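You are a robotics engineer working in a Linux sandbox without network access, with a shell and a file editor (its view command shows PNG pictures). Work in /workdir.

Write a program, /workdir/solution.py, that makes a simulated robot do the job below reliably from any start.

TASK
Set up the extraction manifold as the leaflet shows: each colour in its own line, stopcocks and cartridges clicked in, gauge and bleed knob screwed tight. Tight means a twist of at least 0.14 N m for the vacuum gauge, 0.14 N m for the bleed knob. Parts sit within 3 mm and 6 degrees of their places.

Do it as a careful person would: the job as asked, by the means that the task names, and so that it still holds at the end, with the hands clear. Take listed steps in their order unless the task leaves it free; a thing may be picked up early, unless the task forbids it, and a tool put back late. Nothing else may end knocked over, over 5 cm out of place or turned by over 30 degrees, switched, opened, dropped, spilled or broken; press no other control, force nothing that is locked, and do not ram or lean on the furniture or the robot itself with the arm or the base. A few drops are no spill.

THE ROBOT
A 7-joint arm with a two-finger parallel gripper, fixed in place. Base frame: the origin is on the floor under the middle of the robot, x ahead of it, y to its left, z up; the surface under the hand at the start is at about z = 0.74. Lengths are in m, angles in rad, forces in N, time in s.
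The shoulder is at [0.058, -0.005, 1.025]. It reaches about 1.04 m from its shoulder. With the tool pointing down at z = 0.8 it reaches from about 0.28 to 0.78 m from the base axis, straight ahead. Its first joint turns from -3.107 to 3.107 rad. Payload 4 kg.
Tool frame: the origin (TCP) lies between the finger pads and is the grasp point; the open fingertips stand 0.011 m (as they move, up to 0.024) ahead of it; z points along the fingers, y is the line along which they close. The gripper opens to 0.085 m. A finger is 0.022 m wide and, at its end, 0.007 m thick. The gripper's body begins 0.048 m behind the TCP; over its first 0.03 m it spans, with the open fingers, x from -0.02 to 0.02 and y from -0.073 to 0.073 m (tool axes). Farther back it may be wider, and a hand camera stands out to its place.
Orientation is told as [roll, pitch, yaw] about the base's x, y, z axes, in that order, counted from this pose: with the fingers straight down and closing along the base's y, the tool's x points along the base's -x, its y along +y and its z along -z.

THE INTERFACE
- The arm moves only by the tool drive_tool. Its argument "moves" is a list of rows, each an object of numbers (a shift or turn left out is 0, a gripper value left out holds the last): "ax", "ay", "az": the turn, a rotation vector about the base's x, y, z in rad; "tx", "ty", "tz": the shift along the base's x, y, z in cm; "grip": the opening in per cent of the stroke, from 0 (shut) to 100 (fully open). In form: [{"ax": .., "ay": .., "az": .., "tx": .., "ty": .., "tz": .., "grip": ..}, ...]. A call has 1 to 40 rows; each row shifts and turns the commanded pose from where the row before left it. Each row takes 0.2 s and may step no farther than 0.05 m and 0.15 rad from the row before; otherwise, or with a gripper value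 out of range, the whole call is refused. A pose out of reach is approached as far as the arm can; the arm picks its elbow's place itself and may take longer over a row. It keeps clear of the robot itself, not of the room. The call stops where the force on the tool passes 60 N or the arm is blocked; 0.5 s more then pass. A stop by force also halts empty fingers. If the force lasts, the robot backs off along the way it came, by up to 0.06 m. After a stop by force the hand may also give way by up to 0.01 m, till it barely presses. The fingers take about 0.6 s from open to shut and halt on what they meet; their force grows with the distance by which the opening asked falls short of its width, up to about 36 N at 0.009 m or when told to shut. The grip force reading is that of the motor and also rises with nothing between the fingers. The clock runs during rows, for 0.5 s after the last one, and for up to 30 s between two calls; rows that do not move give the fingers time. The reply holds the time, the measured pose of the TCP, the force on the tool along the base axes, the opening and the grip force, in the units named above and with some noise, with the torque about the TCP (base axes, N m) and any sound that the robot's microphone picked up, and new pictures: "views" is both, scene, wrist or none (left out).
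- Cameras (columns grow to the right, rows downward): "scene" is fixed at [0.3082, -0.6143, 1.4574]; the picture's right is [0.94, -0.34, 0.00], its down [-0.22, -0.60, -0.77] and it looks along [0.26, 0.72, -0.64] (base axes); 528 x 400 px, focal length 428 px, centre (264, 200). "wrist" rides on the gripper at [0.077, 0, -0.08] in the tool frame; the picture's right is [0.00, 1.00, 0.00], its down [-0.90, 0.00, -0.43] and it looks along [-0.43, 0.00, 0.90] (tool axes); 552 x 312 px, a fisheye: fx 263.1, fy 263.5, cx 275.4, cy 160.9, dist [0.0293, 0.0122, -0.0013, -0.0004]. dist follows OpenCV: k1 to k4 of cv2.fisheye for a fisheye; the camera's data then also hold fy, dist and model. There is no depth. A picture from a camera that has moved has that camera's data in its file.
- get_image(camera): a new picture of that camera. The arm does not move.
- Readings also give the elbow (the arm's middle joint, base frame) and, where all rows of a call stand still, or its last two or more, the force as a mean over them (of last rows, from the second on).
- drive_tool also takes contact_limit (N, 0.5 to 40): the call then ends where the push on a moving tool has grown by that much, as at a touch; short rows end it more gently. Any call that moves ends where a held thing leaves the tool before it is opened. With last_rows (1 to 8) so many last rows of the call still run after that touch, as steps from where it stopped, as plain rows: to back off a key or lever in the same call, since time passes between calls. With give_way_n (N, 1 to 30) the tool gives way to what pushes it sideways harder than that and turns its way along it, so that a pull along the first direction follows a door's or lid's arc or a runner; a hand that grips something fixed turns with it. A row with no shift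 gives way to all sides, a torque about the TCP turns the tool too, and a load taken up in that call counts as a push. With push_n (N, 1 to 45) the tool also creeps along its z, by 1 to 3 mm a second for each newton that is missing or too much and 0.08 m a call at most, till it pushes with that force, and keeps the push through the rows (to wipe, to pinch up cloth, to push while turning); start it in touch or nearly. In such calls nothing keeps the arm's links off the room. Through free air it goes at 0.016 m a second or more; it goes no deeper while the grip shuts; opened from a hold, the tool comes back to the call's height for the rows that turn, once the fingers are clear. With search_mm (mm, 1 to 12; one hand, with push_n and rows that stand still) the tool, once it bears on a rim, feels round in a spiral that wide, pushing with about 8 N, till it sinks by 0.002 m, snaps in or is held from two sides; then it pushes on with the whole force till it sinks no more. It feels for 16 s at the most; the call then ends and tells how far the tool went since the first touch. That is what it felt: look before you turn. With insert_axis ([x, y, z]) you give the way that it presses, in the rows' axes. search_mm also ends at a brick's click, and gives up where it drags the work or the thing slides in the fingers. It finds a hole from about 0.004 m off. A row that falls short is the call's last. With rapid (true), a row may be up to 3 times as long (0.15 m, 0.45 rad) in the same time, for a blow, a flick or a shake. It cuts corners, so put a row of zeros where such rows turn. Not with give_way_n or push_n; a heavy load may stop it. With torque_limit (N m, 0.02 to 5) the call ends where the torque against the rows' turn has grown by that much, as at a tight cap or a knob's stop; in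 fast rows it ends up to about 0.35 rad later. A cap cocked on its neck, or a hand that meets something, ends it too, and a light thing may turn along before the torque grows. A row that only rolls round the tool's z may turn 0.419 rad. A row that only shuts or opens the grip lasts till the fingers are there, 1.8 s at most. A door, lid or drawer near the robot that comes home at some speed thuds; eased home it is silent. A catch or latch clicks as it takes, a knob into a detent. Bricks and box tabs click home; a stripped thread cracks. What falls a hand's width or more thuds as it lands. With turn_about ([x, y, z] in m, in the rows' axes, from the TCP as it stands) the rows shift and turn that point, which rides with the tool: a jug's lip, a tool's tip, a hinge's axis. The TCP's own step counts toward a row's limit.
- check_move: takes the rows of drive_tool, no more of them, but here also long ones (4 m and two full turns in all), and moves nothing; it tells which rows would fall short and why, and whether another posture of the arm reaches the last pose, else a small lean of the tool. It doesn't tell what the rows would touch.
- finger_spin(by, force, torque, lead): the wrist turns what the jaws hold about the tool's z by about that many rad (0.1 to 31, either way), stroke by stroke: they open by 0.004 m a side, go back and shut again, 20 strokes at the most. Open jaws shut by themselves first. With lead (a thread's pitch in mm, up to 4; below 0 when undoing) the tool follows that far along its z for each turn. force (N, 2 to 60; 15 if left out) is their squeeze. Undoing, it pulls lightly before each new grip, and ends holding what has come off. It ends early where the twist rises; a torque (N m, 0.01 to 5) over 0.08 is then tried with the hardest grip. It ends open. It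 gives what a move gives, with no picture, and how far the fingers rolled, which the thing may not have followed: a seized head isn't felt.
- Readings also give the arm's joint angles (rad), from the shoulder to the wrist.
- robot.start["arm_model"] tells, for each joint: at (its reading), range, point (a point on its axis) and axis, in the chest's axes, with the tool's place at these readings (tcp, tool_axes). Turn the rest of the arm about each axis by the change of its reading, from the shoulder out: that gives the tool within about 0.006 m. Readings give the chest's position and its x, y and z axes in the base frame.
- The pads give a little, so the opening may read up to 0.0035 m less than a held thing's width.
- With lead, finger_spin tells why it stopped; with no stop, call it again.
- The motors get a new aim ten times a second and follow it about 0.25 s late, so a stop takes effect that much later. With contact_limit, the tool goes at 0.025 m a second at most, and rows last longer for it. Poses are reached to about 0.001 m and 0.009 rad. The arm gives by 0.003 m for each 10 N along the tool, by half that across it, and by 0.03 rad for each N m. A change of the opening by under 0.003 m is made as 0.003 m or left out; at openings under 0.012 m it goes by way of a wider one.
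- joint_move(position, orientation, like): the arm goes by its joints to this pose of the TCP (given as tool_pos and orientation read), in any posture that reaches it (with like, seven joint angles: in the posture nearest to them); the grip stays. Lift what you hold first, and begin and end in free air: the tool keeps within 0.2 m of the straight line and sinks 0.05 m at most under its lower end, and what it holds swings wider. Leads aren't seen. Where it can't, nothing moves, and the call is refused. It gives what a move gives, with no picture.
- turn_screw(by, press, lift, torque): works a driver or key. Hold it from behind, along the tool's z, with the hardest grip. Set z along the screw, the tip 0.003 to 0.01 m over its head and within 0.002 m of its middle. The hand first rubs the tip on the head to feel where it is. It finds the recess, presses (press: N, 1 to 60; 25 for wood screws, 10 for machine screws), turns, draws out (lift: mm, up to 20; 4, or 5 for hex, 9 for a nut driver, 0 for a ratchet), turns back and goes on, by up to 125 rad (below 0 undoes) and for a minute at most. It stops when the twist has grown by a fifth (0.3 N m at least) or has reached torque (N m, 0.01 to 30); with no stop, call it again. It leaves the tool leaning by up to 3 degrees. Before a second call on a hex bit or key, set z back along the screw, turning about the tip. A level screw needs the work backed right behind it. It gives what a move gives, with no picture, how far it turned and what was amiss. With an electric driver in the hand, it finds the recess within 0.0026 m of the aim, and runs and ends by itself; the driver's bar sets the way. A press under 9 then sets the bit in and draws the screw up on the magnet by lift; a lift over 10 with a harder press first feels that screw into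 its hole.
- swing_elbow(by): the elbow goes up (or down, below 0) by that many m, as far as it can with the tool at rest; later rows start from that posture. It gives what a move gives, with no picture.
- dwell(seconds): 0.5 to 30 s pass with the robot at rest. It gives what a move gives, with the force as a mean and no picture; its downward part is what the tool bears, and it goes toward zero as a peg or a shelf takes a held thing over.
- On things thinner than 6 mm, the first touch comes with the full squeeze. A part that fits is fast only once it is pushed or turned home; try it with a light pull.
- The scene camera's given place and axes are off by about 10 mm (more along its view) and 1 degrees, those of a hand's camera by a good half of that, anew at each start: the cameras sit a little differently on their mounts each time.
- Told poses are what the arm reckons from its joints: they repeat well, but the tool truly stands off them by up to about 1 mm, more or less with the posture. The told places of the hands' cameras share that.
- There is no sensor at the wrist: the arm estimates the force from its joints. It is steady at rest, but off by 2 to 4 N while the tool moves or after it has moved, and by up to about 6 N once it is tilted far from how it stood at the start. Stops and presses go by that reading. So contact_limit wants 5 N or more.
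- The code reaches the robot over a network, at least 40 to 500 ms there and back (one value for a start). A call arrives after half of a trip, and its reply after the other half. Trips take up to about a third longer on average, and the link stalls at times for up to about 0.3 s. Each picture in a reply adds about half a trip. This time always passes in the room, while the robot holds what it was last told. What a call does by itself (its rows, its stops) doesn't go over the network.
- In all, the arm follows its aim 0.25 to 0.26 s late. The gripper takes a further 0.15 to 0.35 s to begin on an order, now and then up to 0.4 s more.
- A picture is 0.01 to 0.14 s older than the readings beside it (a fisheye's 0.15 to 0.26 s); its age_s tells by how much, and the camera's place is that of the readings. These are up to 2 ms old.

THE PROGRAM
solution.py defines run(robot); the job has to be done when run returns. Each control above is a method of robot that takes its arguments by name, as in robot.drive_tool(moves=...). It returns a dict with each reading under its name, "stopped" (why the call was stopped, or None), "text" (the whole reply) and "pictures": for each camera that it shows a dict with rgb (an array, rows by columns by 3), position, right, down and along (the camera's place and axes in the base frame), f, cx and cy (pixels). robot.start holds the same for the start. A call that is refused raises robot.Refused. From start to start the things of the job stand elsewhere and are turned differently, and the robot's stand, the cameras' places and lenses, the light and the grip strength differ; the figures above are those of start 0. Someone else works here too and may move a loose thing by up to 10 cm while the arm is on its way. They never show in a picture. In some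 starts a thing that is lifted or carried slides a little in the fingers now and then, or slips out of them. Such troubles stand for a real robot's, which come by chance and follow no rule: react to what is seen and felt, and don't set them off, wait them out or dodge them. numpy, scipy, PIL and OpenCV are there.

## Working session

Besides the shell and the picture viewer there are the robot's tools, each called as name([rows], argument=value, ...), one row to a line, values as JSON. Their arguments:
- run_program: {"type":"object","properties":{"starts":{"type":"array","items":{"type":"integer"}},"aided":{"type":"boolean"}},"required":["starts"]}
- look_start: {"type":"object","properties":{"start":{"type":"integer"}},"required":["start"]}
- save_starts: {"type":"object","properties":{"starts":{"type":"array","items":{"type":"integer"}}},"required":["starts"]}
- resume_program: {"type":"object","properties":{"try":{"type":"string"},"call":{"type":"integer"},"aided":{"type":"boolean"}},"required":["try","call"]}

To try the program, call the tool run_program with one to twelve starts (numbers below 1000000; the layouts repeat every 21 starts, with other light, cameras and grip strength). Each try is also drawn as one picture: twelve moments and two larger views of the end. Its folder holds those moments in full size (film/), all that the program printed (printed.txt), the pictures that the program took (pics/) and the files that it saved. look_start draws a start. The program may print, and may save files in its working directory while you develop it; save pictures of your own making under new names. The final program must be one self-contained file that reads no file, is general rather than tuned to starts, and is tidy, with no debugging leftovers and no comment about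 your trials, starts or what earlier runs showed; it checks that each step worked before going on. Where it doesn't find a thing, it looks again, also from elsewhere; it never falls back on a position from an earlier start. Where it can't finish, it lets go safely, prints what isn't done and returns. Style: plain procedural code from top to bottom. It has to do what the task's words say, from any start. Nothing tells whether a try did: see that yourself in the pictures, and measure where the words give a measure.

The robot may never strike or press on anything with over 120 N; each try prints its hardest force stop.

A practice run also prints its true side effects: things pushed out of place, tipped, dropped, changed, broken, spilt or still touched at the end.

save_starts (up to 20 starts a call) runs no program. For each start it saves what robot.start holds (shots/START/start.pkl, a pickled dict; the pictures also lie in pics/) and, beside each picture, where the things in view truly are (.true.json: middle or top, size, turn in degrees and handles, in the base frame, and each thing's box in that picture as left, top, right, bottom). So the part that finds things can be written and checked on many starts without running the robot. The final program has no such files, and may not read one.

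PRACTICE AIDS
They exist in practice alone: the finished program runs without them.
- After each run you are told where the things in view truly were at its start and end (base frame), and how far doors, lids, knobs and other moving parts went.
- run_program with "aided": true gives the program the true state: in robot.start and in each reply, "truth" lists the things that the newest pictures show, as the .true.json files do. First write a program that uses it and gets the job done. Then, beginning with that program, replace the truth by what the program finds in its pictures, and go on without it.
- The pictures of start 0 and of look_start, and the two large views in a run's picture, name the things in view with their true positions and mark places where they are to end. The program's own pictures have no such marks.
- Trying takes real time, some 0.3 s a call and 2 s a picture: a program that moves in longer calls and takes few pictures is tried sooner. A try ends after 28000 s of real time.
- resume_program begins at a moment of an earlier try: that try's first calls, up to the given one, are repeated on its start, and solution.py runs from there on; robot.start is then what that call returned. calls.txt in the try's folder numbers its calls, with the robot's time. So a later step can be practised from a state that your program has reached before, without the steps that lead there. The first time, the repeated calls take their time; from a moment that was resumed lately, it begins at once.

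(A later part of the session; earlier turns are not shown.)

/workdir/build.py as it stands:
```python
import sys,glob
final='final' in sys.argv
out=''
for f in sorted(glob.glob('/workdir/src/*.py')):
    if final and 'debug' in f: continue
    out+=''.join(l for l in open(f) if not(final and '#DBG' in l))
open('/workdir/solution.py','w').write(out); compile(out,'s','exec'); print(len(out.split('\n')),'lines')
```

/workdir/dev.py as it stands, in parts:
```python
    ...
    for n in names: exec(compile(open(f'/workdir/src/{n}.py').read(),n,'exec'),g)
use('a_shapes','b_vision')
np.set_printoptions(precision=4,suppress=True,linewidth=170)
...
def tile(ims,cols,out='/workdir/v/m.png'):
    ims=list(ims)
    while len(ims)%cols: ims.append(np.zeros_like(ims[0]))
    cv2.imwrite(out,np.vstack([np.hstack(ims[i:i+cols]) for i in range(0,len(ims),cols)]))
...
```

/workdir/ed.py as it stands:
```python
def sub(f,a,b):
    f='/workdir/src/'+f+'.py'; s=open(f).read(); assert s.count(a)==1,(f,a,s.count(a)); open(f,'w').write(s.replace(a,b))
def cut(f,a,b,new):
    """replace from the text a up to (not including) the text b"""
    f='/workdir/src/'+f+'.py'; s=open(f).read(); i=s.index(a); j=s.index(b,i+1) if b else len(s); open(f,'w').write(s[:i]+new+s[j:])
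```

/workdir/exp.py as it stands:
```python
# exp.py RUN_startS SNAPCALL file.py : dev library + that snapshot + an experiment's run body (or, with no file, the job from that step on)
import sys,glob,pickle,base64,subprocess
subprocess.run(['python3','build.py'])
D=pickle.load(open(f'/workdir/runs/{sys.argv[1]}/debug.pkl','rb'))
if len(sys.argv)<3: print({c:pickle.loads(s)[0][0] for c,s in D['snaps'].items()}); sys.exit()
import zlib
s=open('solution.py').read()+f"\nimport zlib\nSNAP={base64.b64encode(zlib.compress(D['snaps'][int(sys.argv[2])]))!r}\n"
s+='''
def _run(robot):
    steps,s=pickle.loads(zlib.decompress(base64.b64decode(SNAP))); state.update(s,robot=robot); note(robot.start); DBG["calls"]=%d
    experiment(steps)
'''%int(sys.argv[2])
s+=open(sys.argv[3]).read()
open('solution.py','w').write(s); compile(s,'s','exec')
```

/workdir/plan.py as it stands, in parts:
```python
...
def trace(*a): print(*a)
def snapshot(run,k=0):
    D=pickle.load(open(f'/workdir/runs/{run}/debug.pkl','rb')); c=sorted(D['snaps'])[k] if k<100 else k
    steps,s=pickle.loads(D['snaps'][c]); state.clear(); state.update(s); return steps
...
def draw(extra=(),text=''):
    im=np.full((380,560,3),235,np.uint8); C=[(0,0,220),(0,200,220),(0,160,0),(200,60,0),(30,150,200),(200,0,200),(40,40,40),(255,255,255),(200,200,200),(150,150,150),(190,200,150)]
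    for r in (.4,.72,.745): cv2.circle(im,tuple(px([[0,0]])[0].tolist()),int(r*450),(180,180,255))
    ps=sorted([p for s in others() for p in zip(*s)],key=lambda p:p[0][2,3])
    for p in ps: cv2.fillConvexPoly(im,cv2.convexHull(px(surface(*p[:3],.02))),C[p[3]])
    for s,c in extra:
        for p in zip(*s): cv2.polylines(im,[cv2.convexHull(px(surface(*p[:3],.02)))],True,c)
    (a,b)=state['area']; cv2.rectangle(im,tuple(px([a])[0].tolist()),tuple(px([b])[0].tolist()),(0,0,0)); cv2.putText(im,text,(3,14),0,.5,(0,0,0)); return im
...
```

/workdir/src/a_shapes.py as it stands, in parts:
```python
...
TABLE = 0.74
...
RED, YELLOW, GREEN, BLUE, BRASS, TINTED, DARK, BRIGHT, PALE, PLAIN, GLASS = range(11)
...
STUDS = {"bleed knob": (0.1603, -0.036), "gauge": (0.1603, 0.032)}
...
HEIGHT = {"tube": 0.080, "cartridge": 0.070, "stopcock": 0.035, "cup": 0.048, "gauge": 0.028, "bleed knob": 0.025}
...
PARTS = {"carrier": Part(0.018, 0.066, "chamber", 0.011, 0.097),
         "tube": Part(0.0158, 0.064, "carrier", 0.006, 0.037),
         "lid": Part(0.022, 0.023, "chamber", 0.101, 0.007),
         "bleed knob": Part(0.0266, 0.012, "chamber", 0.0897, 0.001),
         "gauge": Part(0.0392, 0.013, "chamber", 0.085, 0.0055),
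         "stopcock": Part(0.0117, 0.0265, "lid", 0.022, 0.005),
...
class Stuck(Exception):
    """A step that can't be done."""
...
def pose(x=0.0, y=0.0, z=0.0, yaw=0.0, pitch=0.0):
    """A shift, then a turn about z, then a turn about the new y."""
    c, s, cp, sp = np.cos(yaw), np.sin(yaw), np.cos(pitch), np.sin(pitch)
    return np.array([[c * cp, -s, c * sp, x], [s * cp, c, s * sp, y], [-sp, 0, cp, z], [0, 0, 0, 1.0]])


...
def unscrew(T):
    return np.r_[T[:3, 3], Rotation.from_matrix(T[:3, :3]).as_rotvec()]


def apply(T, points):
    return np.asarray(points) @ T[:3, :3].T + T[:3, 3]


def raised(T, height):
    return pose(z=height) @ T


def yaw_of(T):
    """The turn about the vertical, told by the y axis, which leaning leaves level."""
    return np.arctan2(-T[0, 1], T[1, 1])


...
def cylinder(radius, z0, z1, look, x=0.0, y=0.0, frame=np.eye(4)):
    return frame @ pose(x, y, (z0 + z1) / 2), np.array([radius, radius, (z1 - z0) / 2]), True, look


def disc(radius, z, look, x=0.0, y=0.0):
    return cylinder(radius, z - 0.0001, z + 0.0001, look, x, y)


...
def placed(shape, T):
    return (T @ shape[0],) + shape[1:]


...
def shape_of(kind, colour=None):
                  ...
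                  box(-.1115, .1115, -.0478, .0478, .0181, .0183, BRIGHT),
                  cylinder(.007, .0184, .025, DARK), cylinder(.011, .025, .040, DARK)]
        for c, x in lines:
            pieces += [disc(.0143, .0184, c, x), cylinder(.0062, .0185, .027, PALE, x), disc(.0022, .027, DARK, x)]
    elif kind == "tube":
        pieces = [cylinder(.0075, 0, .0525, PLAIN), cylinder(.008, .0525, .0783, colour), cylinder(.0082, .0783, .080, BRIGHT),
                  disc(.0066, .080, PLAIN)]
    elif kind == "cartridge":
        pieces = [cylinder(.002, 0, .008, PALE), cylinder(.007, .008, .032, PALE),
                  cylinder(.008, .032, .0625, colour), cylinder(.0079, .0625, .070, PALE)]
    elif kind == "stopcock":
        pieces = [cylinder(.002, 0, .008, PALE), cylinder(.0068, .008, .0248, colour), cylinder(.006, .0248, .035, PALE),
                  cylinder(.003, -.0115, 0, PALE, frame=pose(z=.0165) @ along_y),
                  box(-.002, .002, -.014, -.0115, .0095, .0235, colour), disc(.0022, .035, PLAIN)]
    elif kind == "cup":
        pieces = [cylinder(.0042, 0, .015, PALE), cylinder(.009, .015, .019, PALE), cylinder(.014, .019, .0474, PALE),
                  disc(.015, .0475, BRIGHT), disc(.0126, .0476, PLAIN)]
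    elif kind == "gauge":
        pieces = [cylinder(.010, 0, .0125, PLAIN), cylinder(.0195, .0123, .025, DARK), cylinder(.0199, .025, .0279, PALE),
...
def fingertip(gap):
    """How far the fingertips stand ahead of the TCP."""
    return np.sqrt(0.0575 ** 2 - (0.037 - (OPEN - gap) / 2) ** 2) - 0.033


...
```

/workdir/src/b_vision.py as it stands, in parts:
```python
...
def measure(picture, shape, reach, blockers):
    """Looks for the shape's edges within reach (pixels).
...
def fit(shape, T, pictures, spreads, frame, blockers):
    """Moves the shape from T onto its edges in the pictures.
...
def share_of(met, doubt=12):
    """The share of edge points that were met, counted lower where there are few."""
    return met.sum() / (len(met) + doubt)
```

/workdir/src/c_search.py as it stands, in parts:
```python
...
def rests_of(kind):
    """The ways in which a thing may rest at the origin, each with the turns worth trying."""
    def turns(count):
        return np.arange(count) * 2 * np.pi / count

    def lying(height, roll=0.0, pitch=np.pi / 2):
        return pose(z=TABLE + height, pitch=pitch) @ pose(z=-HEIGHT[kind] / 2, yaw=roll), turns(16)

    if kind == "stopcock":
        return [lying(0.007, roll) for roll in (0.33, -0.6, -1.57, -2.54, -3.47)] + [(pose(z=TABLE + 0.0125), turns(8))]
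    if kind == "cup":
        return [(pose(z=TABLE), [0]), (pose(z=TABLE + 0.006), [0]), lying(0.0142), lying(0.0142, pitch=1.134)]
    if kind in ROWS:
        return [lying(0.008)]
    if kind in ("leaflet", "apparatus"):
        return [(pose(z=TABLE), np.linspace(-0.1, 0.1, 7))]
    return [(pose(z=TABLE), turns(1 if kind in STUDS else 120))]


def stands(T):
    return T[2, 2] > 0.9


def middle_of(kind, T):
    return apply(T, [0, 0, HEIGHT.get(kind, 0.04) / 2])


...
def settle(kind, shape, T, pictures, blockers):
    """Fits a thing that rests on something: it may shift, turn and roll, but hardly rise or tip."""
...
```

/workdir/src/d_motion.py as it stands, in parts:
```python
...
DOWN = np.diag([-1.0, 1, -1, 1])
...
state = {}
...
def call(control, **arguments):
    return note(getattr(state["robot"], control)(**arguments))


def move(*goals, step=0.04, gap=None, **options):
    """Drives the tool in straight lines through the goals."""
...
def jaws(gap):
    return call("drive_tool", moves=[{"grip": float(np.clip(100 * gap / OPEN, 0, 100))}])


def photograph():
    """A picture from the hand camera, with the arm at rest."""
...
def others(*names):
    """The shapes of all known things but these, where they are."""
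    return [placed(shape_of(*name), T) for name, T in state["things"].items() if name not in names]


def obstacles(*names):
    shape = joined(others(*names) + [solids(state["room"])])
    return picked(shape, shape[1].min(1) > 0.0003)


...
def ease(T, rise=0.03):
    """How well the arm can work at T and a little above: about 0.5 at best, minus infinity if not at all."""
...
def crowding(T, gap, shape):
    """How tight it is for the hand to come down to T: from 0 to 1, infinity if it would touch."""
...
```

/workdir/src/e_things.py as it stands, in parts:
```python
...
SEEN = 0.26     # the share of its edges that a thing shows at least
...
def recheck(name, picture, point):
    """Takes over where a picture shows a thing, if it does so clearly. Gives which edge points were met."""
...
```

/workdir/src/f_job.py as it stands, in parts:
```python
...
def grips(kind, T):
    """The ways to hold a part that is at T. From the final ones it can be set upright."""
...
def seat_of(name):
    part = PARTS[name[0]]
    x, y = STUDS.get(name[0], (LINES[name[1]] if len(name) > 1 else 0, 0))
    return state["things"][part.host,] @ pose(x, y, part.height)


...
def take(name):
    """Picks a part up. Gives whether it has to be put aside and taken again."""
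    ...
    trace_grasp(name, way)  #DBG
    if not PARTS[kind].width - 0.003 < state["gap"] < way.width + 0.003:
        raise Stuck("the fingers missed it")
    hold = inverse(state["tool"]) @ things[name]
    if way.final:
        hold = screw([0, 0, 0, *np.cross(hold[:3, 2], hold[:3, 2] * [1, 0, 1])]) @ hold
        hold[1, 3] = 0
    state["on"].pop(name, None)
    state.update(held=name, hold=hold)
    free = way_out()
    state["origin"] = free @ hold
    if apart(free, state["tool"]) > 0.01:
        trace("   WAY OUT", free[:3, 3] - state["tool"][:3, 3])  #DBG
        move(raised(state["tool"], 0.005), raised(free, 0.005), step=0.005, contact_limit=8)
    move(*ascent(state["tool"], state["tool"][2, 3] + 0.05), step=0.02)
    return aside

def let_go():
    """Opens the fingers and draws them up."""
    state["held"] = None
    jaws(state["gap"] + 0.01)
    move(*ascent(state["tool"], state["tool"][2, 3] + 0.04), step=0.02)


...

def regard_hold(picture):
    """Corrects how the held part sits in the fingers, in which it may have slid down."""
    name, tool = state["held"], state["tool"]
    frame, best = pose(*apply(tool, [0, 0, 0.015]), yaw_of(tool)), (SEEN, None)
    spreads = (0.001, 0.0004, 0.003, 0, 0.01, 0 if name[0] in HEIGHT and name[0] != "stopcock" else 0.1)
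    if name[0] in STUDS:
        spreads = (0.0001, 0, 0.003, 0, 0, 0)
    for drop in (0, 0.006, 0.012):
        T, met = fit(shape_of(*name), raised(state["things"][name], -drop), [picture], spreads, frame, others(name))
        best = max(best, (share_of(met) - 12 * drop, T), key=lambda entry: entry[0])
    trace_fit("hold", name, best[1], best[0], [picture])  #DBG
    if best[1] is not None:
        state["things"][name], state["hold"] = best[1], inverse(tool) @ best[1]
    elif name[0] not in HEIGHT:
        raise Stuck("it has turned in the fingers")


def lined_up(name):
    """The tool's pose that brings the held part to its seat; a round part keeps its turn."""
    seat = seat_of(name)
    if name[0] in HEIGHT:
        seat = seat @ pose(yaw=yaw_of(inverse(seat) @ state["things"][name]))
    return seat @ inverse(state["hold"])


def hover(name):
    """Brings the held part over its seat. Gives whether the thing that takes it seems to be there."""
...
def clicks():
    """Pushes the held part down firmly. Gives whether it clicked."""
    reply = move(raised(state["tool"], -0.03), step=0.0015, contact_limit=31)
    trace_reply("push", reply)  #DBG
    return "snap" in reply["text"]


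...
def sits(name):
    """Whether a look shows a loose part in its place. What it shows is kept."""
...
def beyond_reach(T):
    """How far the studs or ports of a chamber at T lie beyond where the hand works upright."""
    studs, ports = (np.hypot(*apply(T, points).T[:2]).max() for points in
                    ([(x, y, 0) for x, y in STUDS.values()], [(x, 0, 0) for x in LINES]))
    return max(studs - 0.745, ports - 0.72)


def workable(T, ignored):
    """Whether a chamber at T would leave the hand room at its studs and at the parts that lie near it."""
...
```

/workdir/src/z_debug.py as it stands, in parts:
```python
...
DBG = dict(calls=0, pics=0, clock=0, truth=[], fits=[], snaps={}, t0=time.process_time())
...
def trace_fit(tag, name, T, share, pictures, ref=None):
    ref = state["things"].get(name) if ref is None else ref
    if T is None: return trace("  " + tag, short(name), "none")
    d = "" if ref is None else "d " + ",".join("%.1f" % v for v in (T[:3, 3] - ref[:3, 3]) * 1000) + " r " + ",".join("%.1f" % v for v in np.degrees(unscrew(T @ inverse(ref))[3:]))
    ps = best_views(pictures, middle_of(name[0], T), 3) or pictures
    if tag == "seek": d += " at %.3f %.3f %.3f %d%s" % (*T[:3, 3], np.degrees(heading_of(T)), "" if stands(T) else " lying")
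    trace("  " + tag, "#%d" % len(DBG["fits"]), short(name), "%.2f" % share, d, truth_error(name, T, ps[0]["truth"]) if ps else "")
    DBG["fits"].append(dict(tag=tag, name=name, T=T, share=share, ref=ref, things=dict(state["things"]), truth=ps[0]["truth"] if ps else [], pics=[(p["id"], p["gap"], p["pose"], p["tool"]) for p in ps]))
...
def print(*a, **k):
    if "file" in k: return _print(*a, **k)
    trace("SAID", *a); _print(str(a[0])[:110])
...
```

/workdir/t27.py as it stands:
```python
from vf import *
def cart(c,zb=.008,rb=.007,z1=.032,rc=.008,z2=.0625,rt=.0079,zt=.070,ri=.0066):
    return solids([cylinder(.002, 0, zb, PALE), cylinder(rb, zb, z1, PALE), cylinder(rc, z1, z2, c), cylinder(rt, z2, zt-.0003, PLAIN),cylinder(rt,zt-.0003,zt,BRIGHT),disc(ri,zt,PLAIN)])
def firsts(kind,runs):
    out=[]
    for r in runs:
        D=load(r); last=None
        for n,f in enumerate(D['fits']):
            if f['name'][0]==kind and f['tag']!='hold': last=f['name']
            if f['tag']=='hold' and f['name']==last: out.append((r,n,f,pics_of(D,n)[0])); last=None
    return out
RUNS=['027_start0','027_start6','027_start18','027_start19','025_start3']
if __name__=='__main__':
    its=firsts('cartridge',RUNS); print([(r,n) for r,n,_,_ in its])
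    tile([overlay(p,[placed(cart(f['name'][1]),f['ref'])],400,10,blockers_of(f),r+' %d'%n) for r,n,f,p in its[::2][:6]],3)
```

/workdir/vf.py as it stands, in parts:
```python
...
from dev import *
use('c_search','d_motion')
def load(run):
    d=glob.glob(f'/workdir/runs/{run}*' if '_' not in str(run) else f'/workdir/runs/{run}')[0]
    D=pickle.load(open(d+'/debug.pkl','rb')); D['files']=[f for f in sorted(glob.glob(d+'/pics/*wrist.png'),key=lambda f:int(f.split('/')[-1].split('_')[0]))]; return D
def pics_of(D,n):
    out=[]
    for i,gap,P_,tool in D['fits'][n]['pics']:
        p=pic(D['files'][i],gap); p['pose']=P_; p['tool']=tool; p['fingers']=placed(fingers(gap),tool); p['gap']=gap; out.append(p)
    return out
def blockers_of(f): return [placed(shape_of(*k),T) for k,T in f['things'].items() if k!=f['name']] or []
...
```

View /workdir/v/m.png

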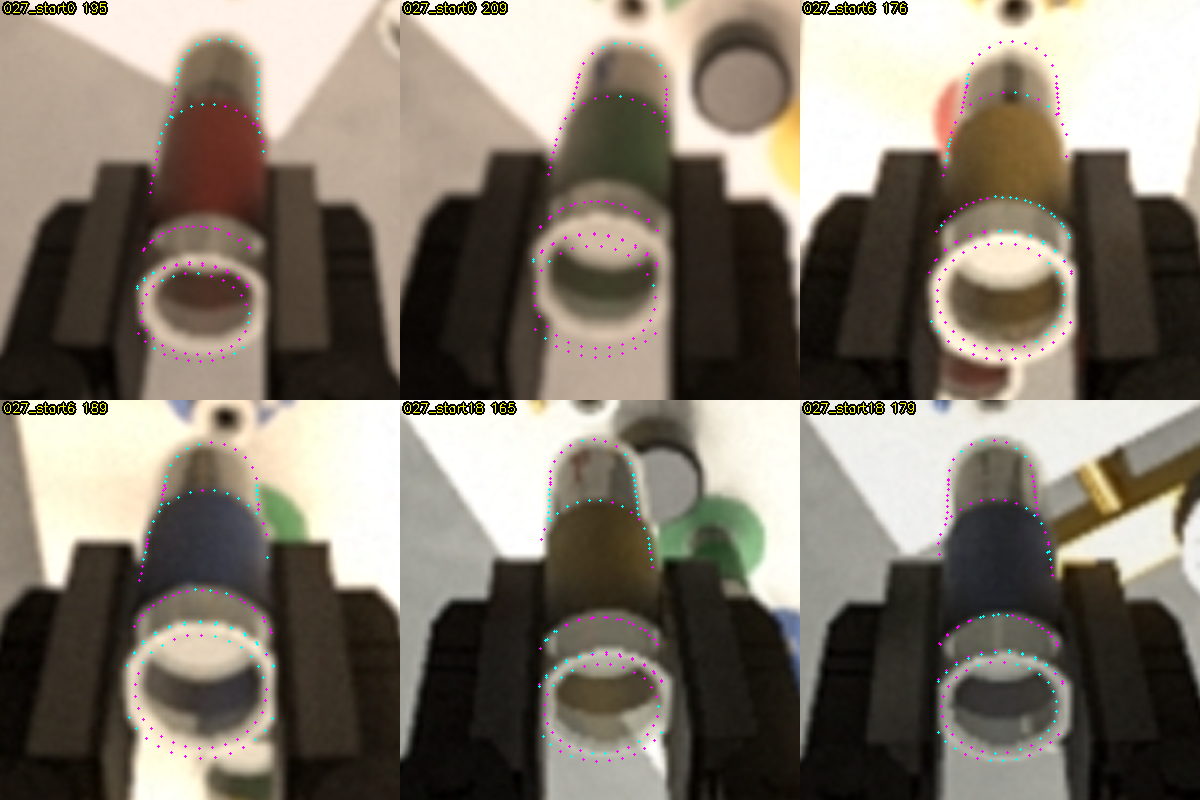

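```bash
cd /workdir && cat > t28.py <<'EOF'
from t27 import *
def hfit(f,p,shape,sp=(.001,.0006,.0005,0,0.002,0),drop=0):
    frame=pose(*apply(p['tool'],[0,0,.015]),yaw_of(p['tool'])); B=blockers_of(f)
    T,met=fit(shape,raised(f['ref'],-drop),[p],sp,frame,B)
    _,o,_,fo=measure(p,placed(shape,T),1.5,B)
    return T,share_of(met),np.mean(fo*np.exp(-(o/.7)**2))
def tune(make,params,its,step=.0003,rounds=3):
    def score(ps): return np.mean([hfit(f,p,make(f['name'][1],*ps))[2] for _,_,f,p in its])
    best=score(params); print('start',round(best,3))
    for r in range(rounds):
        for i in range(len(params)):
            for s in (step,-step):
                ok=False
                while True:
                    q=list(params); q[i]+=s; v=score(q)
                    if v>best+.002: best,params,ok=v,q,True
                    else: break
                if ok: break
        print(round(best,3),np.round(params,4).tolist(),flush=True)
    return params
if __name__=='__main__':
    its=firsts('cartridge',RUNS[1:])
    P_=tune(cart,[.008,.007,.032,.008,.0625,.0082,.070,.0063],its)
    for r,n,f,p in firsts('cartridge',RUNS):
        out=[]
        for drop in (0,.006,-.005):
            T,sh,_=hfit(f,p,cart(f['name'][1],*P_),(.001,.0006,.003,0,.002,0),drop); out.append('%s %.2f'%((inverse(p['tool'])@T-inverse(p['tool'])@f['ref'])[:3,3].round(4)*1000,sh))
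        print(r,n,*out,sep=' | ')
EOF
python3 t28.py
```

```text
start 0.407
0.485 [0.0083, 0.0067, 0.0323, 0.0083, 0.0619, 0.0082, 0.07, 0.0057]
0.491 [0.0083, 0.0067, 0.0329, 0.0083, 0.0619, 0.0082, 0.07, 0.0057]
0.491 [0.0083, 0.0067, 0.0329, 0.0083, 0.0619, 0.0082, 0.07, 0.0057]
027_start0 | 195 | [-0.5  0.6  2.2] 0.70 | [-0.7  0.6  2.5] 0.68 | [-0.3  0.6  2. ] 0.68
027_start0 | 202 | [-2.2  0.7  3.1] 0.59 | [-2.3  0.6  3.3] 0.64 | [-2.   0.7  2.8] 0.57
027_start0 | 209 | [-0.1  0.6  2.9] 0.49 | [-0.8  0.6  3.6] 0.51 | [0.4 0.7 2.4] 0.48
027_start6 | 169 | [-0.6  0.6 -0.7] 0.70 | [-0.7  0.6 -0.7] 0.70 | [-0.5  0.7 -0.8] 0.69
027_start6 | 176 | [-2.2  0.3  1.6] 0.58 | [-2.4  0.3  1.8] 0.57 | [-2.1  0.4  1.4] 0.60
027_start6 | 183 | [-0.8  0.   1. ] 0.35 | [-1.3  0.1  1.6] 0.34 | [-0.5  0.   0.6] 0.34
027_start6 | 189 | [-0.7  0.2  0.9] 0.50 | [-1.   0.1  1.4] 0.49 | [-0.5  0.2  0.7] 0.50
027_start18 | 158 | [-0.6  0.8  1.4] 0.70 | [-0.7  0.9  1.6] 0.68 | [-0.5  0.9  1.3] 0.68
027_start18 | 165 | [-0.4  0.5  0.9] 0.72 | [-1.   0.6  1.8] 0.72 | [-0.4  0.5  0.9] 0.68
027_start18 | 172 | [-1.8  0.5  1.8] 0.51 | [-2.   0.6  2.1] 0.51 | [-1.6  0.6  1.6] 0.49
027_start18 | 179 | [-0.8  0.7  0.8] 0.57 | [-1.   0.7  1. ] 0.54 | [-0.8  0.7  0.7] 0.55
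027_start19 | 175 | [-2.3  0.6  1.1] 0.61 | [-2.5  0.5  1.3] 0.66 | [-2.1  0.6  0.9] 0.58
027_start19 | 182 | [-1.3  0.8  1.4] 0.54 | [-1.6  0.8  1.7] 0.53 | [-1.   0.8  1.1] 0.57
027_start19 | 189 | [-0.8  0.3  0.9] 0.56 | [-0.8  0.2  1. ] 0.56 | [-0.7  0.2  0.8] 0.57
027_start19 | 196 | [-2.2  0.4  2.5] 0.54 | [-2.2  0.3  2.6] 0.54 | [-2.1  0.4  2.3] 0.51
025_start3 | 170 | [-1.2 -0.1 -0.1] 0.71 | [-1.3 -0.1  0.1] 0.71 | [-1.1 -0.1 -0.2] 0.69
025_start3 | 178 | [-0.5 -0.2 -0.4] 0.61 | [-0.8 -0.2 -0.1] 0.60 | [-0.4 -0.2 -0.7] 0.55
025_start3 | 186 | [-0.3 -0.4 -1.1] 0.50 | [-0.4 -0.4 -0.9] 0.48 | [-0.1 -0.4 -1.2] 0.50
025_start3 | 194 | [-1.   0.1  1.3] 0.63 | [-1.1  0.1  1.6] 0.63 | [-1.   0.1  1.3] 0.61
```

```bash
cd /workdir && cat > t29.py <<'EOF'
from t28 import *
its=firsts('stopcock',RUNS+['027_start5','027_start10','025_start0'])
for r,n,f,p in its:
    out=[]
    frame=pose(*apply(p['tool'],[0,0,.015]),yaw_of(p['tool']))
    for sp in ((.0003,.0006,.003,.03,.003,.15),(.003,.0006,.003,.03,.003,.15),(.0003,.0006,.003,.03,.04,.15)):
        T,sh,_=hfit(f,p,shape_of(*f['name']),sp); d=unscrew(inverse(frame)@T@inverse(f['ref'])@frame)
        out.append('%s %s %.2f'%(','.join('%.1f'%v for v in d[:3]*1000),','.join('%.1f'%v for v in np.degrees(d[3:])),sh))
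    c=[t for t in f['truth'] if 'stopcock' in t['name'] and np.linalg.norm(T[:3,3]-t['centre'])<.03]
    print(r[2:],n,*out,c[0]['tilt'] if c else '',sep=' | ')
EOF
python3 t29.py
```

```text
7_start0 | 119 | 0.1,0.8,-1.7 -0.8,0.0,-1.7 0.52 | 2.3,0.4,-2.1 -1.0,0.0,0.2 0.52 | 0.0,0.8,-1.3 -0.8,1.6,-1.7 0.49 | 2
7_start0 | 136 | -0.0,1.1,-1.7 0.9,0.0,-2.7 0.46 | -0.3,1.0,-1.7 1.5,-0.0,-3.5 0.43 | -0.1,1.2,-1.7 0.9,-0.1,-3.5 0.38 | 1
7_start0 | 156 | 0.0,0.8,0.0 0.1,0.0,-1.0 0.62 | 0.1,0.7,-0.0 0.6,0.0,-1.8 0.60 | -0.0,0.9,0.2 0.2,1.0,-2.1 0.60 | 2
7_start0 | 170 | -0.1,-0.3,-1.1 1.8,-0.0,-3.1 0.44 | -2.2,-0.3,-0.6 1.9,-0.0,-2.9 0.44 | -0.1,-0.3,-1.2 1.6,-1.2,-3.1 0.44 | 3
7_start0 | 184 | 0.0,0.6,0.8 1.6,-0.0,-2.7 0.59 | 2.4,0.4,0.4 1.0,0.0,-1.3 0.62 | 0.1,0.6,0.7 2.0,-0.4,-3.9 0.53 | 
7_start6 | 111 | 0.1,0.9,-0.7 -1.6,0.0,-4.4 0.48 | 1.1,0.9,-0.9 -1.8,0.0,-3.9 0.44 | 0.1,1.0,-0.5 -1.8,0.5,-4.8 0.49 | 1
7_start6 | 125 | 0.0,0.6,0.2 0.2,0.1,-3.1 0.60 | 1.2,0.7,-0.3 0.0,0.1,-3.3 0.58 | 0.2,0.6,0.5 -0.1,1.8,-2.2 0.66 | 3
7_start6 | 139 | 0.0,-0.2,-0.1 1.9,-0.0,-1.5 0.67 | 0.1,-0.1,-0.1 1.8,-0.0,-1.5 0.67 | 0.0,-0.1,-0.1 1.8,-0.2,-1.5 0.67 | 2
7_start6 | 158 | 0.1,0.3,0.0 -1.2,0.0,0.3 0.58 | 1.0,0.1,-0.2 -1.3,0.0,1.1 0.57 | 0.1,0.2,0.1 -0.9,0.6,0.0 0.60 | 
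7_start18 | 108 | 0.1,0.0,-0.2 0.8,0.1,-2.4 0.74 | 1.3,-0.0,-0.5 1.2,0.1,-2.8 0.65 | 0.1,0.0,0.1 0.9,1.5,-2.8 0.73 | 3
7_start18 | 122 | 0.1,0.3,-0.3 0.0,-0.0,-3.0 0.62 | 0.6,0.4,-0.5 -0.1,0.0,-2.9 0.60 | 0.1,0.7,-0.1 -0.7,1.0,-3.4 0.62 | 2
7_start18 | 136 | 0.0,0.2,-0.5 -0.8,0.1,-1.7 0.65 | 0.4,-0.2,-0.5 -0.8,0.1,0.6 0.65 | -0.0,0.2,-0.2 -0.7,1.5,-2.8 0.68 | 2
7_start18 | 147 | 0.1,0.4,-0.8 0.2,0.1,-5.6 0.65 | 2.3,0.2,-1.4 0.4,0.2,-4.1 0.65 | 0.1,0.6,-0.3 0.1,3.8,-8.2 0.67 | 
7_start19 | 108 | 0.1,-0.6,-0.7 1.2,0.0,2.5 0.56 | -0.2,-0.7,-0.6 1.3,0.1,2.9 0.57 | 0.1,-0.4,-0.6 1.4,1.0,0.9 0.67 | 3
7_start19 | 120 | -0.1,0.6,0.2 -1.5,0.0,1.2 0.55 | -1.5,0.7,0.5 -2.1,0.0,1.5 0.51 | -0.1,0.7,0.3 -1.0,0.8,-0.2 0.49 | 1
7_start19 | 137 | -0.2,0.3,-0.1 1.5,-0.2,-3.7 0.40 | -2.2,0.5,0.3 1.3,-0.2,-4.9 0.41 | 0.1,0.0,-1.0 0.9,-5.9,-0.6 0.64 | 2
7_start19 | 153 | 0.0,0.3,-0.3 1.7,-0.1,-4.4 0.62 | 0.5,0.2,-0.4 1.9,-0.1,-4.1 0.64 | 0.0,0.1,-0.4 1.9,-1.2,-3.7 0.61 | 2
7_start19 | 164 | -0.0,0.6,-0.1 0.2,-0.1,-5.6 0.70 | -0.1,0.5,-0.1 0.2,-0.1,-5.6 0.66 | 0.0,0.2,-0.5 0.4,-2.1,-3.8 0.73 | 
5_start3 | 116 | 0.0,0.1,-2.2 0.4,-0.0,0.7 0.71 | 0.3,0.1,-2.3 0.3,-0.0,1.0 0.71 | 0.0,0.1,-2.2 0.4,-0.1,0.8 0.71 | 2
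5_start3 | 130 | -0.1,-0.2,-0.4 2.1,0.1,-2.8 0.52 | -0.7,-0.4,-0.2 1.8,0.0,-0.3 0.57 | -0.2,-0.1,-0.2 2.2,1.1,-3.2 0.56 | 2
5_start3 | 148 | -0.1,-0.2,-1.0 0.2,0.0,-0.2 0.56 | -1.7,-0.1,-0.7 0.0,0.0,-0.3 0.59 | -0.1,-0.2,-0.9 0.3,0.9,-0.7 0.57 | 2
5_start3 | 159 | -0.1,-0.1,-1.4 0.9,0.1,-1.4 0.60 | -1.2,-0.2,-1.1 1.1,0.1,-2.0 0.68 | -0.2,-0.2,-0.9 1.1,2.3,-1.4 0.61 | 
7_start5 | 110 | 0.1,-0.1,-0.7 -0.4,-0.0,-3.4 0.72 | 1.2,-0.0,-0.9 -0.3,-0.0,-3.5 0.74 | 0.1,-0.1,-0.8 -0.3,-0.5,-3.3 0.73 | 2
7_start10 | 104 | -0.1,-0.6,-0.3 1.2,0.0,2.6 0.62 | -0.3,-0.5,-0.2 0.7,0.0,2.8 0.64 | -0.1,-0.5,-0.1 1.2,0.6,2.1 0.64 | 1
7_start10 | 118 | 0.0,0.8,-0.4 -1.4,0.0,-5.9 0.59 | -0.9,0.7,-0.2 -1.1,0.0,-6.3 0.60 | -0.0,0.7,-0.2 -1.1,1.1,-6.3 0.57 | 1
5_start0 | 126 | -0.1,0.6,-0.7 -0.5,0.0,1.2 0.28 | -2.4,0.8,-0.3 -0.5,0.0,0.6 0.38 | -0.1,0.7,-0.5 -0.3,2.3,0.4 0.32 | 6
5_start0 | 146 | -0.0,-0.1,-3.6 -3.3,0.0,-4.8 0.71 | -0.4,0.0,-3.5 -3.1,0.0,-5.5 0.70 | -0.0,-0.1,-3.5 -3.1,0.7,-5.2 0.70 | 7
5_start0 | 167 | 0.0,0.1,-4.4 1.2,-0.0,1.0 0.61 | 0.0,0.0,-4.5 1.6,-0.0,0.4 0.61 | 0.0,0.0,-4.6 1.3,-1.0,0.9 0.58 | 1
5_start0 | 191 | 0.0,1.7,0.5 2.2,0.1,-15.8 0.39 | -1.6,-0.0,0.6 2.8,0.0,-6.8 0.37 | -0.0,-0.3,0.4 2.4,0.8,-4.4 0.38 | 
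5_start0 | 245 | -0.2,0.6,-2.5 0.0,0.1,8.7 0.25 | -2.7,1.1,1.2 -0.3,0.1,10.5 0.30 | -0.1,0.8,-2.3 0.8,2.6,13.0 0.30 | 
```

```bash
cd /workdir && cat > t30.py <<'EOF'
from plan import *
ims=[]
for r in sys.argv[1:]:
    snapshot(r); T=state['things']['chamber',]; t0=time.time()
    print(r,'beyond %.3f'%beyond_reach(T),workable(T,[]),'%.1f'%(time.time()-t0))
    for n,there in state['things'].items():
        if n[0] in PARTS:
            sh=obstacles(n); c=[(crowding(w.tool,w.width+.011,sh),i) for i,w in enumerate(grips(n[0],there)) if ease(w.tool,.06)>-np.inf]
            if not c or min(c)[0]>.6: print('   ',n,there[:3,3],min(c) if c else None,len(c))
    ims.append(draw([],r))
tile(ims,2)
EOF
python3 t30.py 027_start10 027_start17 027_start9 027_start5
```

```text
027_start10 beyond -0.101 False 0.0
    ('stopcock', 2) [0.6549 0.0572 0.7471] (inf, 3) 15
    ('cup', 3) [ 0.6144 -0.0343  0.7543] (inf, 0) 14
027_start17 beyond -0.084 False 0.1
    ('stopcock', 2) [ 0.6496 -0.2856  0.7469] (np.float64(0.717522856912661), 10) 19
    ('bleed knob',) [ 0.6752 -0.4241  0.74  ] None 0
027_start9 beyond -0.098 True 0.0
027_start5 beyond -0.048 True 0.1
```

View /workdir/v/m.png

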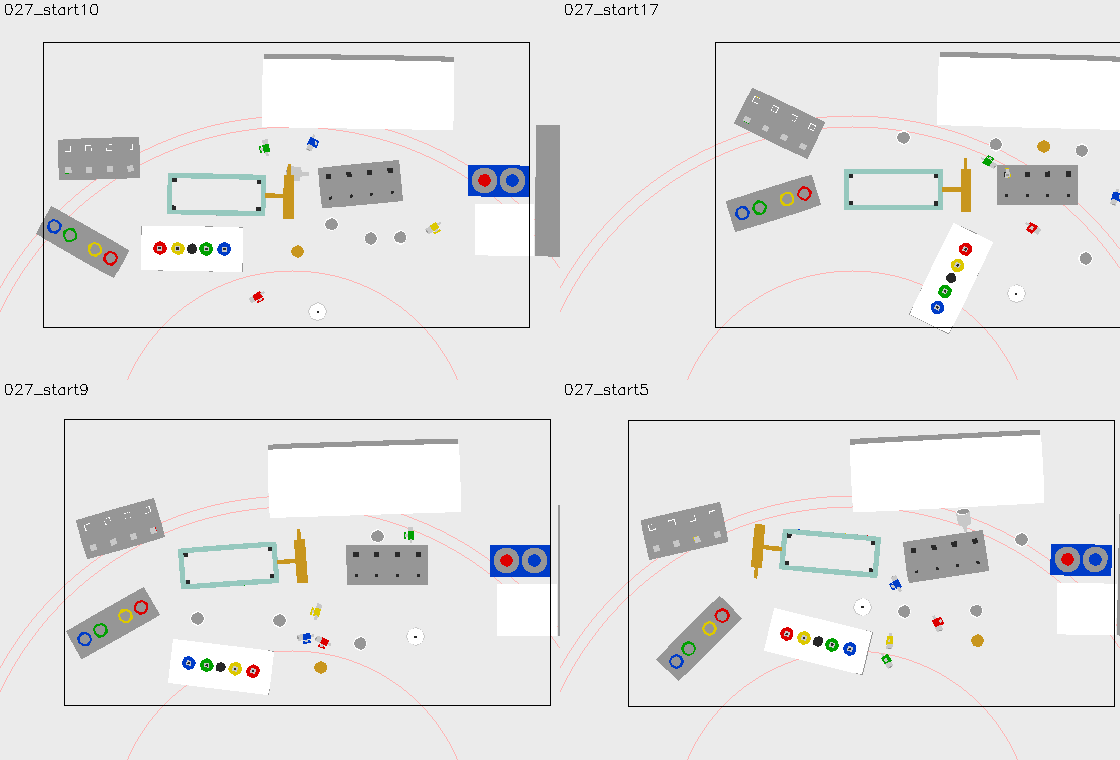

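```bash
cd /workdir && cat > e1.py <<'EOF'
from ed import *
sub('a_shapes','''        pieces = [cylinder(.002, 0, .008, PALE), cylinder(.007, .008, .032, PALE),
                  cylinder(.008, .032, .0625, colour), cylinder(.0079, .0625, .070, PALE)]
''','''        pieces = [cylinder(.002, 0, .008, PALE), cylinder(.0068, .008, .0325, PALE), cylinder(.0082, .0325, .062, colour),
                  cylinder(.0081, .062, .0697, PALE), cylinder(.0081, .0697, .070, BRIGHT), disc(.0058, .070, PLAIN)]
''')
cut('f_job','def regard_hold','def lined_up','''def regard_hold(picture):
    """Corrects how the held part sits in the fingers, in which it may have slid or tipped.

    One picture hardly tells its distance, so it is taken to have moved up or down only.
    """
    name, tool = state["held"], state["tool"]
    frame, best = pose(*apply(tool, [0, 0, 0.015]), yaw_of(tool)), (SEEN, None)
    slender = name[0] in HEIGHT and name[0] != "stopcock"
    tip = 0.003 if slender and stands(state["origin"]) else 0.03
    spreads = (0.0001, 0, 0.003, 0, 0, 0) if name[0] in STUDS else (0.0003, 0.0006, 0.003, tip, tip, 0 if slender else 0.15)
    for drop in (0, 0.006, -0.006, 0.012):
        T, met = fit(shape_of(*name), raised(tool @ state["grasped"], -drop), [picture], spreads, frame, others(name))
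        best = max(best, (share_of(met) - 12 * abs(drop), T), key=lambda entry: entry[0])
    trace_fit("hold", name, best[1], best[0], [picture], tool @ state["grasped"])  #DBG
    if best[1] is not None:
        state["things"][name], state["hold"] = best[1], inverse(tool) @ best[1]
    elif name[0] not in HEIGHT:
        raise Stuck("it has turned in the fingers")


''')
sub('f_job','state.update(held=name, hold=hold)','state.update(held=name, hold=hold, grasped=hold)')
EOF
python3 e1.py && cat > x2.py <<'EOF'
def experiment(steps):
    part=PARTS["cartridge"]
    for line,off in ((0,0),(1,0.0018),(2,0)):
        name=("cartridge",line)
        take(name); hover(name)
        move(raised(lined_up(name), part.depth + 0.01), step=0.01)
        picture = photograph(); recheck((part.host,), picture, seat_of(name)[:3, 3]); regard_hold(picture)
        goal=lined_up(name)@pose(off)
        move(raised(goal, part.depth + 0.005), step=0.003)
        reply = move(raised(goal, -0.009), step=0.002, contact_limit=6)
        trace("touch",(state["tool"][2,3]-goal[2,3])*1000,reply["ft_force"])
        for k in range(9 if line<2 else 4):
            reply=call("drive_tool",moves=[{"tz":-.2},{},{}])
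            trace("  deeper",(state["tool"][2,3]-goal[2,3])*1000,reply["ft_force"])
        regard_hold(photograph()); trace("left by picture",(state["things"][name][2,3]-seat_of(name)[2,3])*1000)
        let_go()
        if line==2:
            top=seat_of(name)@pose(z=HEIGHT["cartridge"]+.014,yaw=yaw_of(inverse(seat_of(name))@state["tool"]))@DOWN@pose(z=-fingertip(0))
            jaws(0); move(top); trace("top press",clicks()); move(raised(top,.02))
        state["on"][name]=("lid",); trace("sits",sits(name))
EOF
python3 exp.py 027_start6 633 x2.py
```

```text
1675 lines
```

resume_program(try="027_start6", call=633, aided=true)

```text
start 6: the program ran to its end; ended at 2020 s after 111 calls; force stops 0; side effects: none; picture: runs/029_start6/film.png
truly, at the start (base frame, m): glass vacuum chamber middle [0.727, 0.208, 0.794], turned -10.0 degrees; tube carrier middle [0.393, 0.429, 0.783], turned 15.0 degrees; chamber lid middle [0.497, 0.212, 0.76], turned -89.0 degrees; collection tube middle [0.655, 0.408, 0.784], turned -113.0 degrees; sample cup middle [0.505, -0.063, 0.764], turned -179.0 degrees; collection tube middle [0.691, 0.493, 0.784], turned -113.0 degrees; sample cup middle [0.464, -0.131, 0.764], turned 134.0 degrees; collection tube middle [0.637, 0.366, 0.784], turned -113.0 degrees; sample cup middle [0.439, -0.272, 0.764], turned -144.0 degrees; collection tube middle [0.673, 0.45, 0.784], turned -113.0 degrees; sample cup middle [0.64, -0.322, 0.764], turned 133.0 degrees; stopcock middle [0.358, 0.12, 0.746], turned -125.0 degrees; sorbent cartridge middle [0.593, 0.385, 0.779], turned -113.0 degrees; stopcock middle [0.596, -0.312, 0.746], turned -28.0 degrees; sorbent cartridge middle [0.611, 0.427, 0.779], turned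 -113.0 degrees; stopcock middle [0.652, 0.029, 0.746], turned 139.0 degrees
truly, at the end (base frame, m): glass vacuum chamber middle [0.571, 0.205, 0.794], turned -11.0 degrees; tube carrier middle [0.538, 0.203, 0.794], turned -11.0 degrees; chamber lid middle [0.539, 0.202, 0.861], turned -11.0 degrees; sample cup middle [0.505, -0.063, 0.764], turned -179.0 degrees; sample cup middle [0.464, -0.131, 0.764], turned 134.0 degrees; sample cup middle [0.439, -0.272, 0.764], turned -144.0 degrees; sample cup middle [0.64, -0.322, 0.764], turned 133.0 degrees; stopcock middle [0.468, 0.213, 0.879], turned -12.0 degrees; sorbent cartridge middle [0.469, 0.216, 0.924], turned -117.0 degrees; stopcock middle [0.507, 0.205, 0.879], turned -11.0 degrees; sorbent cartridge middle [0.395, -0.05, 0.748], turned 57.0 degrees; stopcock middle [0.57, 0.193, 0.879], turned -11.0 degrees; sorbent cartridge middle [0.571, 0.196, 0.924], turned -131.0 degrees; stopcock middle [0.609, 0.185, 0.879], turned -12.0 degrees; sorbent cartridge middle [0.629, 0.469, 0.779], turned -113.0 degrees; vacuum gauge middle [0.702, 0.202, 0.836], turned 13.0 degrees
```

```bash
cd /workdir && cut -c1-130 runs/029_start6/log.txt | sed -E 's/ [0-9]+s cpu[0-9]+\] +/ /' | grep -vE "recheck|confirm|grip"
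```

```text
[645 grasp cartridge0 gap 0.0155 force 45.100 off [-0.05 -0.53 -0.19]
[649 hold #4 cartridge0 0.63 d -0.3,-0.5,-0.5 r -0.1,0.2,0.0 T:0.1,-0.6,-0.8 tilt1
[651 hold #6 cartridge0 0.50 d -0.2,-0.9,-0.8 r -0.1,0.1,-0.0 T:0.7,-0.6,-0.6 tilt1
[653 touch 5.384 [1.7, 0.6, 1.3]
[654 deeper 5.384 [1.0, -0.1, 5.2]
[655 deeper 5.384 [0.6, -0.9, 8.7]
[656 deeper 5.184 [0.0, -1.5, 12.1]
[657 deeper 5.084 [-0.4, -1.5, 15.2]
[658 deeper 4.784 [-0.4, -1.5, 16.7]
[659 deeper 1.884 [-0.2, -1.0, 15.5]
[660 HEARD ['heard: snap']
[660 deeper -2.316 [0.7, -0.7, 12.7]
[661 deeper -2.416 [0.2, -1.1, 15.6]
[662 deeper -2.416 [-0.3, -1.3, 19.0]
[663 hold #7 cartridge0 0.35 d 0.9,-1.1,-0.1 r -0.6,-0.1,0.0 T:2.8,-0.2,-0.7 tilt2
[663 left by picture -1.739
[667 sits #9 cartridge0 0.33 d 1.0,0.6,-1.6 r -0.1,0.1,-0.0 T:1.0,0.9,-0.5 tilt1
[667 sits True
[679 grasp cartridge1 gap 0.0160 force 44.400 off [-0.48  0.58 -1.17]
[683 hold #14 cartridge1 0.59 d -0.5,-0.4,-0.8 r -0.1,0.2,-0.0 T:0.6,-0.4,-0.4 tilt1
[685 hold #16 cartridge1 0.60 d -0.6,-0.6,-0.6 r -0.1,0.3,-0.0 T:0.7,0.2,-0.8 tilt1
[687 touch 6.122 [0.2, 2.1, 2.2]
[688 deeper 6.122 [-0.4, 1.8, 5.2]
[689 deeper 6.022 [-1.1, 1.4, 8.4]
[690 deeper 6.022 [-1.9, 1.0, 11.7]
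[691 deeper 6.022 [-2.6, 0.2, 14.9]
[692 deeper 6.022 [-2.6, 0.5, 17.7]
[693 deeper 6.022 [-3.2, -0.6, 21.1]
[694 deeper 5.822 [-2.5, -1.5, 23.8]
[695 deeper 5.822 [-2.5, -0.9, 26.8]
[696 deeper 5.922 [-2.6, -1.2, 29.7]
[697 hold #17 cartridge1 0.46 d -0.7,-0.4,-1.6 r -0.3,0.5,-0.0 T:1.6,-0.3,-1.6 tilt1
[697 left by picture 5.372
[699 HEARD ['heard: thud']
[702 sits #19 cartridge1 0.07 d 1.5,-1.2,-0.3 r 0.4,0.1,-0.0 T:none
[704 sits #21 cartridge1 0.06 d 2.3,-0.4,-0.9 r -0.0,0.1,-0.0 T:none
[706 sits #23 cartridge1 0.04 d -0.3,0.3,-0.2 r -0.0,0.0,0.0 T:none
[706 sits False
[720 grasp cartridge2 gap 0.0155 force 44.500 off [-0.28  0.18 -0.1 ]
[725 hold #28 cartridge2 0.28 d 0.5,-0.2,-0.2 r 0.1,-0.2,0.0 T:1.2,0.3,-0.3 tilt1
[727 hold #30 cartridge2 0.33 d -0.6,-0.2,-1.0 r 0.0,0.2,0.0 T:0.8,0.1,-1.0
[729 touch 5.797 [-1.4, 1.6, 2.7]
[730 deeper 5.397 [-1.1, 1.6, 4.6]
[731 deeper 4.597 [-2.0, 1.2, 7.2]
[732 deeper 4.197 [-2.4, 1.1, 8.9]
[733 deeper 3.097 [-2.8, 0.6, 10.4]
[734 hold #31 cartridge2 0.30 d 0.8,-0.3,0.6 r 0.1,-0.2,0.0 T:1.9,0.5,0.4
[734 left by picture 4.434
[739 HEARD ['heard: snap']
[739 push [0.5727, 0.1968, 0.9826] [-1.7, 0.8, 20.9] 0.000  
[739 top press True
[742 sits #33 cartridge2 0.23 d 0.4,1.1,-2.6 r 0.3,0.1,-0.0 T:1.1,1.1,-1.6
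[744 sits #35 cartridge2 0.37 d -0.8,-0.5,-2.2 r -0.1,0.2,-0.0 T:0.1,-0.2,-1.2
[744 sits True
[744 END pics 24
```

```bash
cd /workdir && cat > e1.py <<'EOF'
from ed import *
sub('c_search','''    if kind == "cup":
        return [(pose(z=TABLE), [0]), (pose(z=TABLE + 0.006), [0]), lying(0.0142), lying(0.0142, pitch=1.134)]
''','''    upright, upturned = (pose(z=TABLE), [0]), (pose(z=TABLE + HEIGHT.get(kind, 0), pitch=np.pi), [0])
    if kind == "cup":
        return [upright, (pose(z=TABLE + 0.006), [0]), lying(0.0142), lying(0.0142, pitch=1.134), upturned]
    if kind == "gauge":
        return [upright, lying(0.0199), lying(0.0166, pitch=0.888), upturned]
    if kind == "bleed knob":
        return [upright, lying(0.0135), lying(0.0128, pitch=1.317), upturned]
''')
sub('c_search','turns(1 if kind in STUDS else 120))]','turns(120))]')
EOF
python3 e1.py; cat > t31.py <<'EOF'
from vf import *
for r in ['027_start0','027_start6','027_start18','027_start19','025_start3','027_start9','027_start5','027_start10','027_start17']:
    D=load(r); done=set()
    for n,f in list(enumerate(D['fits']))[::-1]:
        k=f['name'][0]
        if f['tag']=='confirm' and (k in STUDS or f['name']==('cup',0)) and len(f['pics'])==2 and k not in done and f['share']>.26:
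            done.add(k); ps=pics_of(D,n); B=blockers_of(f); x,y,_=middle_of(k,f['T']); out=[]
            for rest,turns in rests_of(k):
                out.append(max(share_of(settle(k,shape_of(*f['name']),pose(x,y,yaw=t)@rest,ps,B)[1]) for t in turns[::2]))
            print(r[2:],k,np.round(out,2))
EOF
python3 t31.py | sort -k2,2 -s
```

```text
7_start0 bleed knob [0.73 0.28 0.34 0.51]
7_start6 bleed knob [0.72 0.33 0.3  0.52]
7_start18 bleed knob [0.66 0.27 0.29 0.39]
7_start19 bleed knob [0.48 0.33 0.35 0.66]
5_start3 bleed knob [0.7  0.26 0.3  0.36]
7_start9 bleed knob [0.72 0.27 0.28 0.57]
7_start5 bleed knob [0.74 0.31 0.27 0.48]
7_start10 bleed knob [0.73 0.35 0.28 0.62]
7_start17 bleed knob [0.64 0.31 0.39 0.54]
7_start0 cup [0.81 0.8  0.28 0.29 0.24]
7_start6 cup [0.78 0.76 0.29 0.24 0.22]
7_start18 cup [0.76 0.69 0.26 0.31 0.38]
7_start19 cup [0.64 0.77 0.3  0.31 0.29]
5_start3 cup [0.91 0.91 0.26 0.18 0.16]
7_start0 gauge [0.59 0.2  0.24 0.21]
7_start6 gauge [0.59 0.19 0.23 0.2 ]
7_start18 gauge [0.63 0.22 0.27 0.22]
7_start19 gauge [0.62 0.24 0.25 0.2 ]
5_start3 gauge [0.61 0.2  0.28 0.16]
7_start9 gauge [0.59 0.2  0.26 0.21]
7_start5 gauge [0.53 0.19 0.28 0.21]
7_start10 gauge [0.64 0.3  0.24 0.17]
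```

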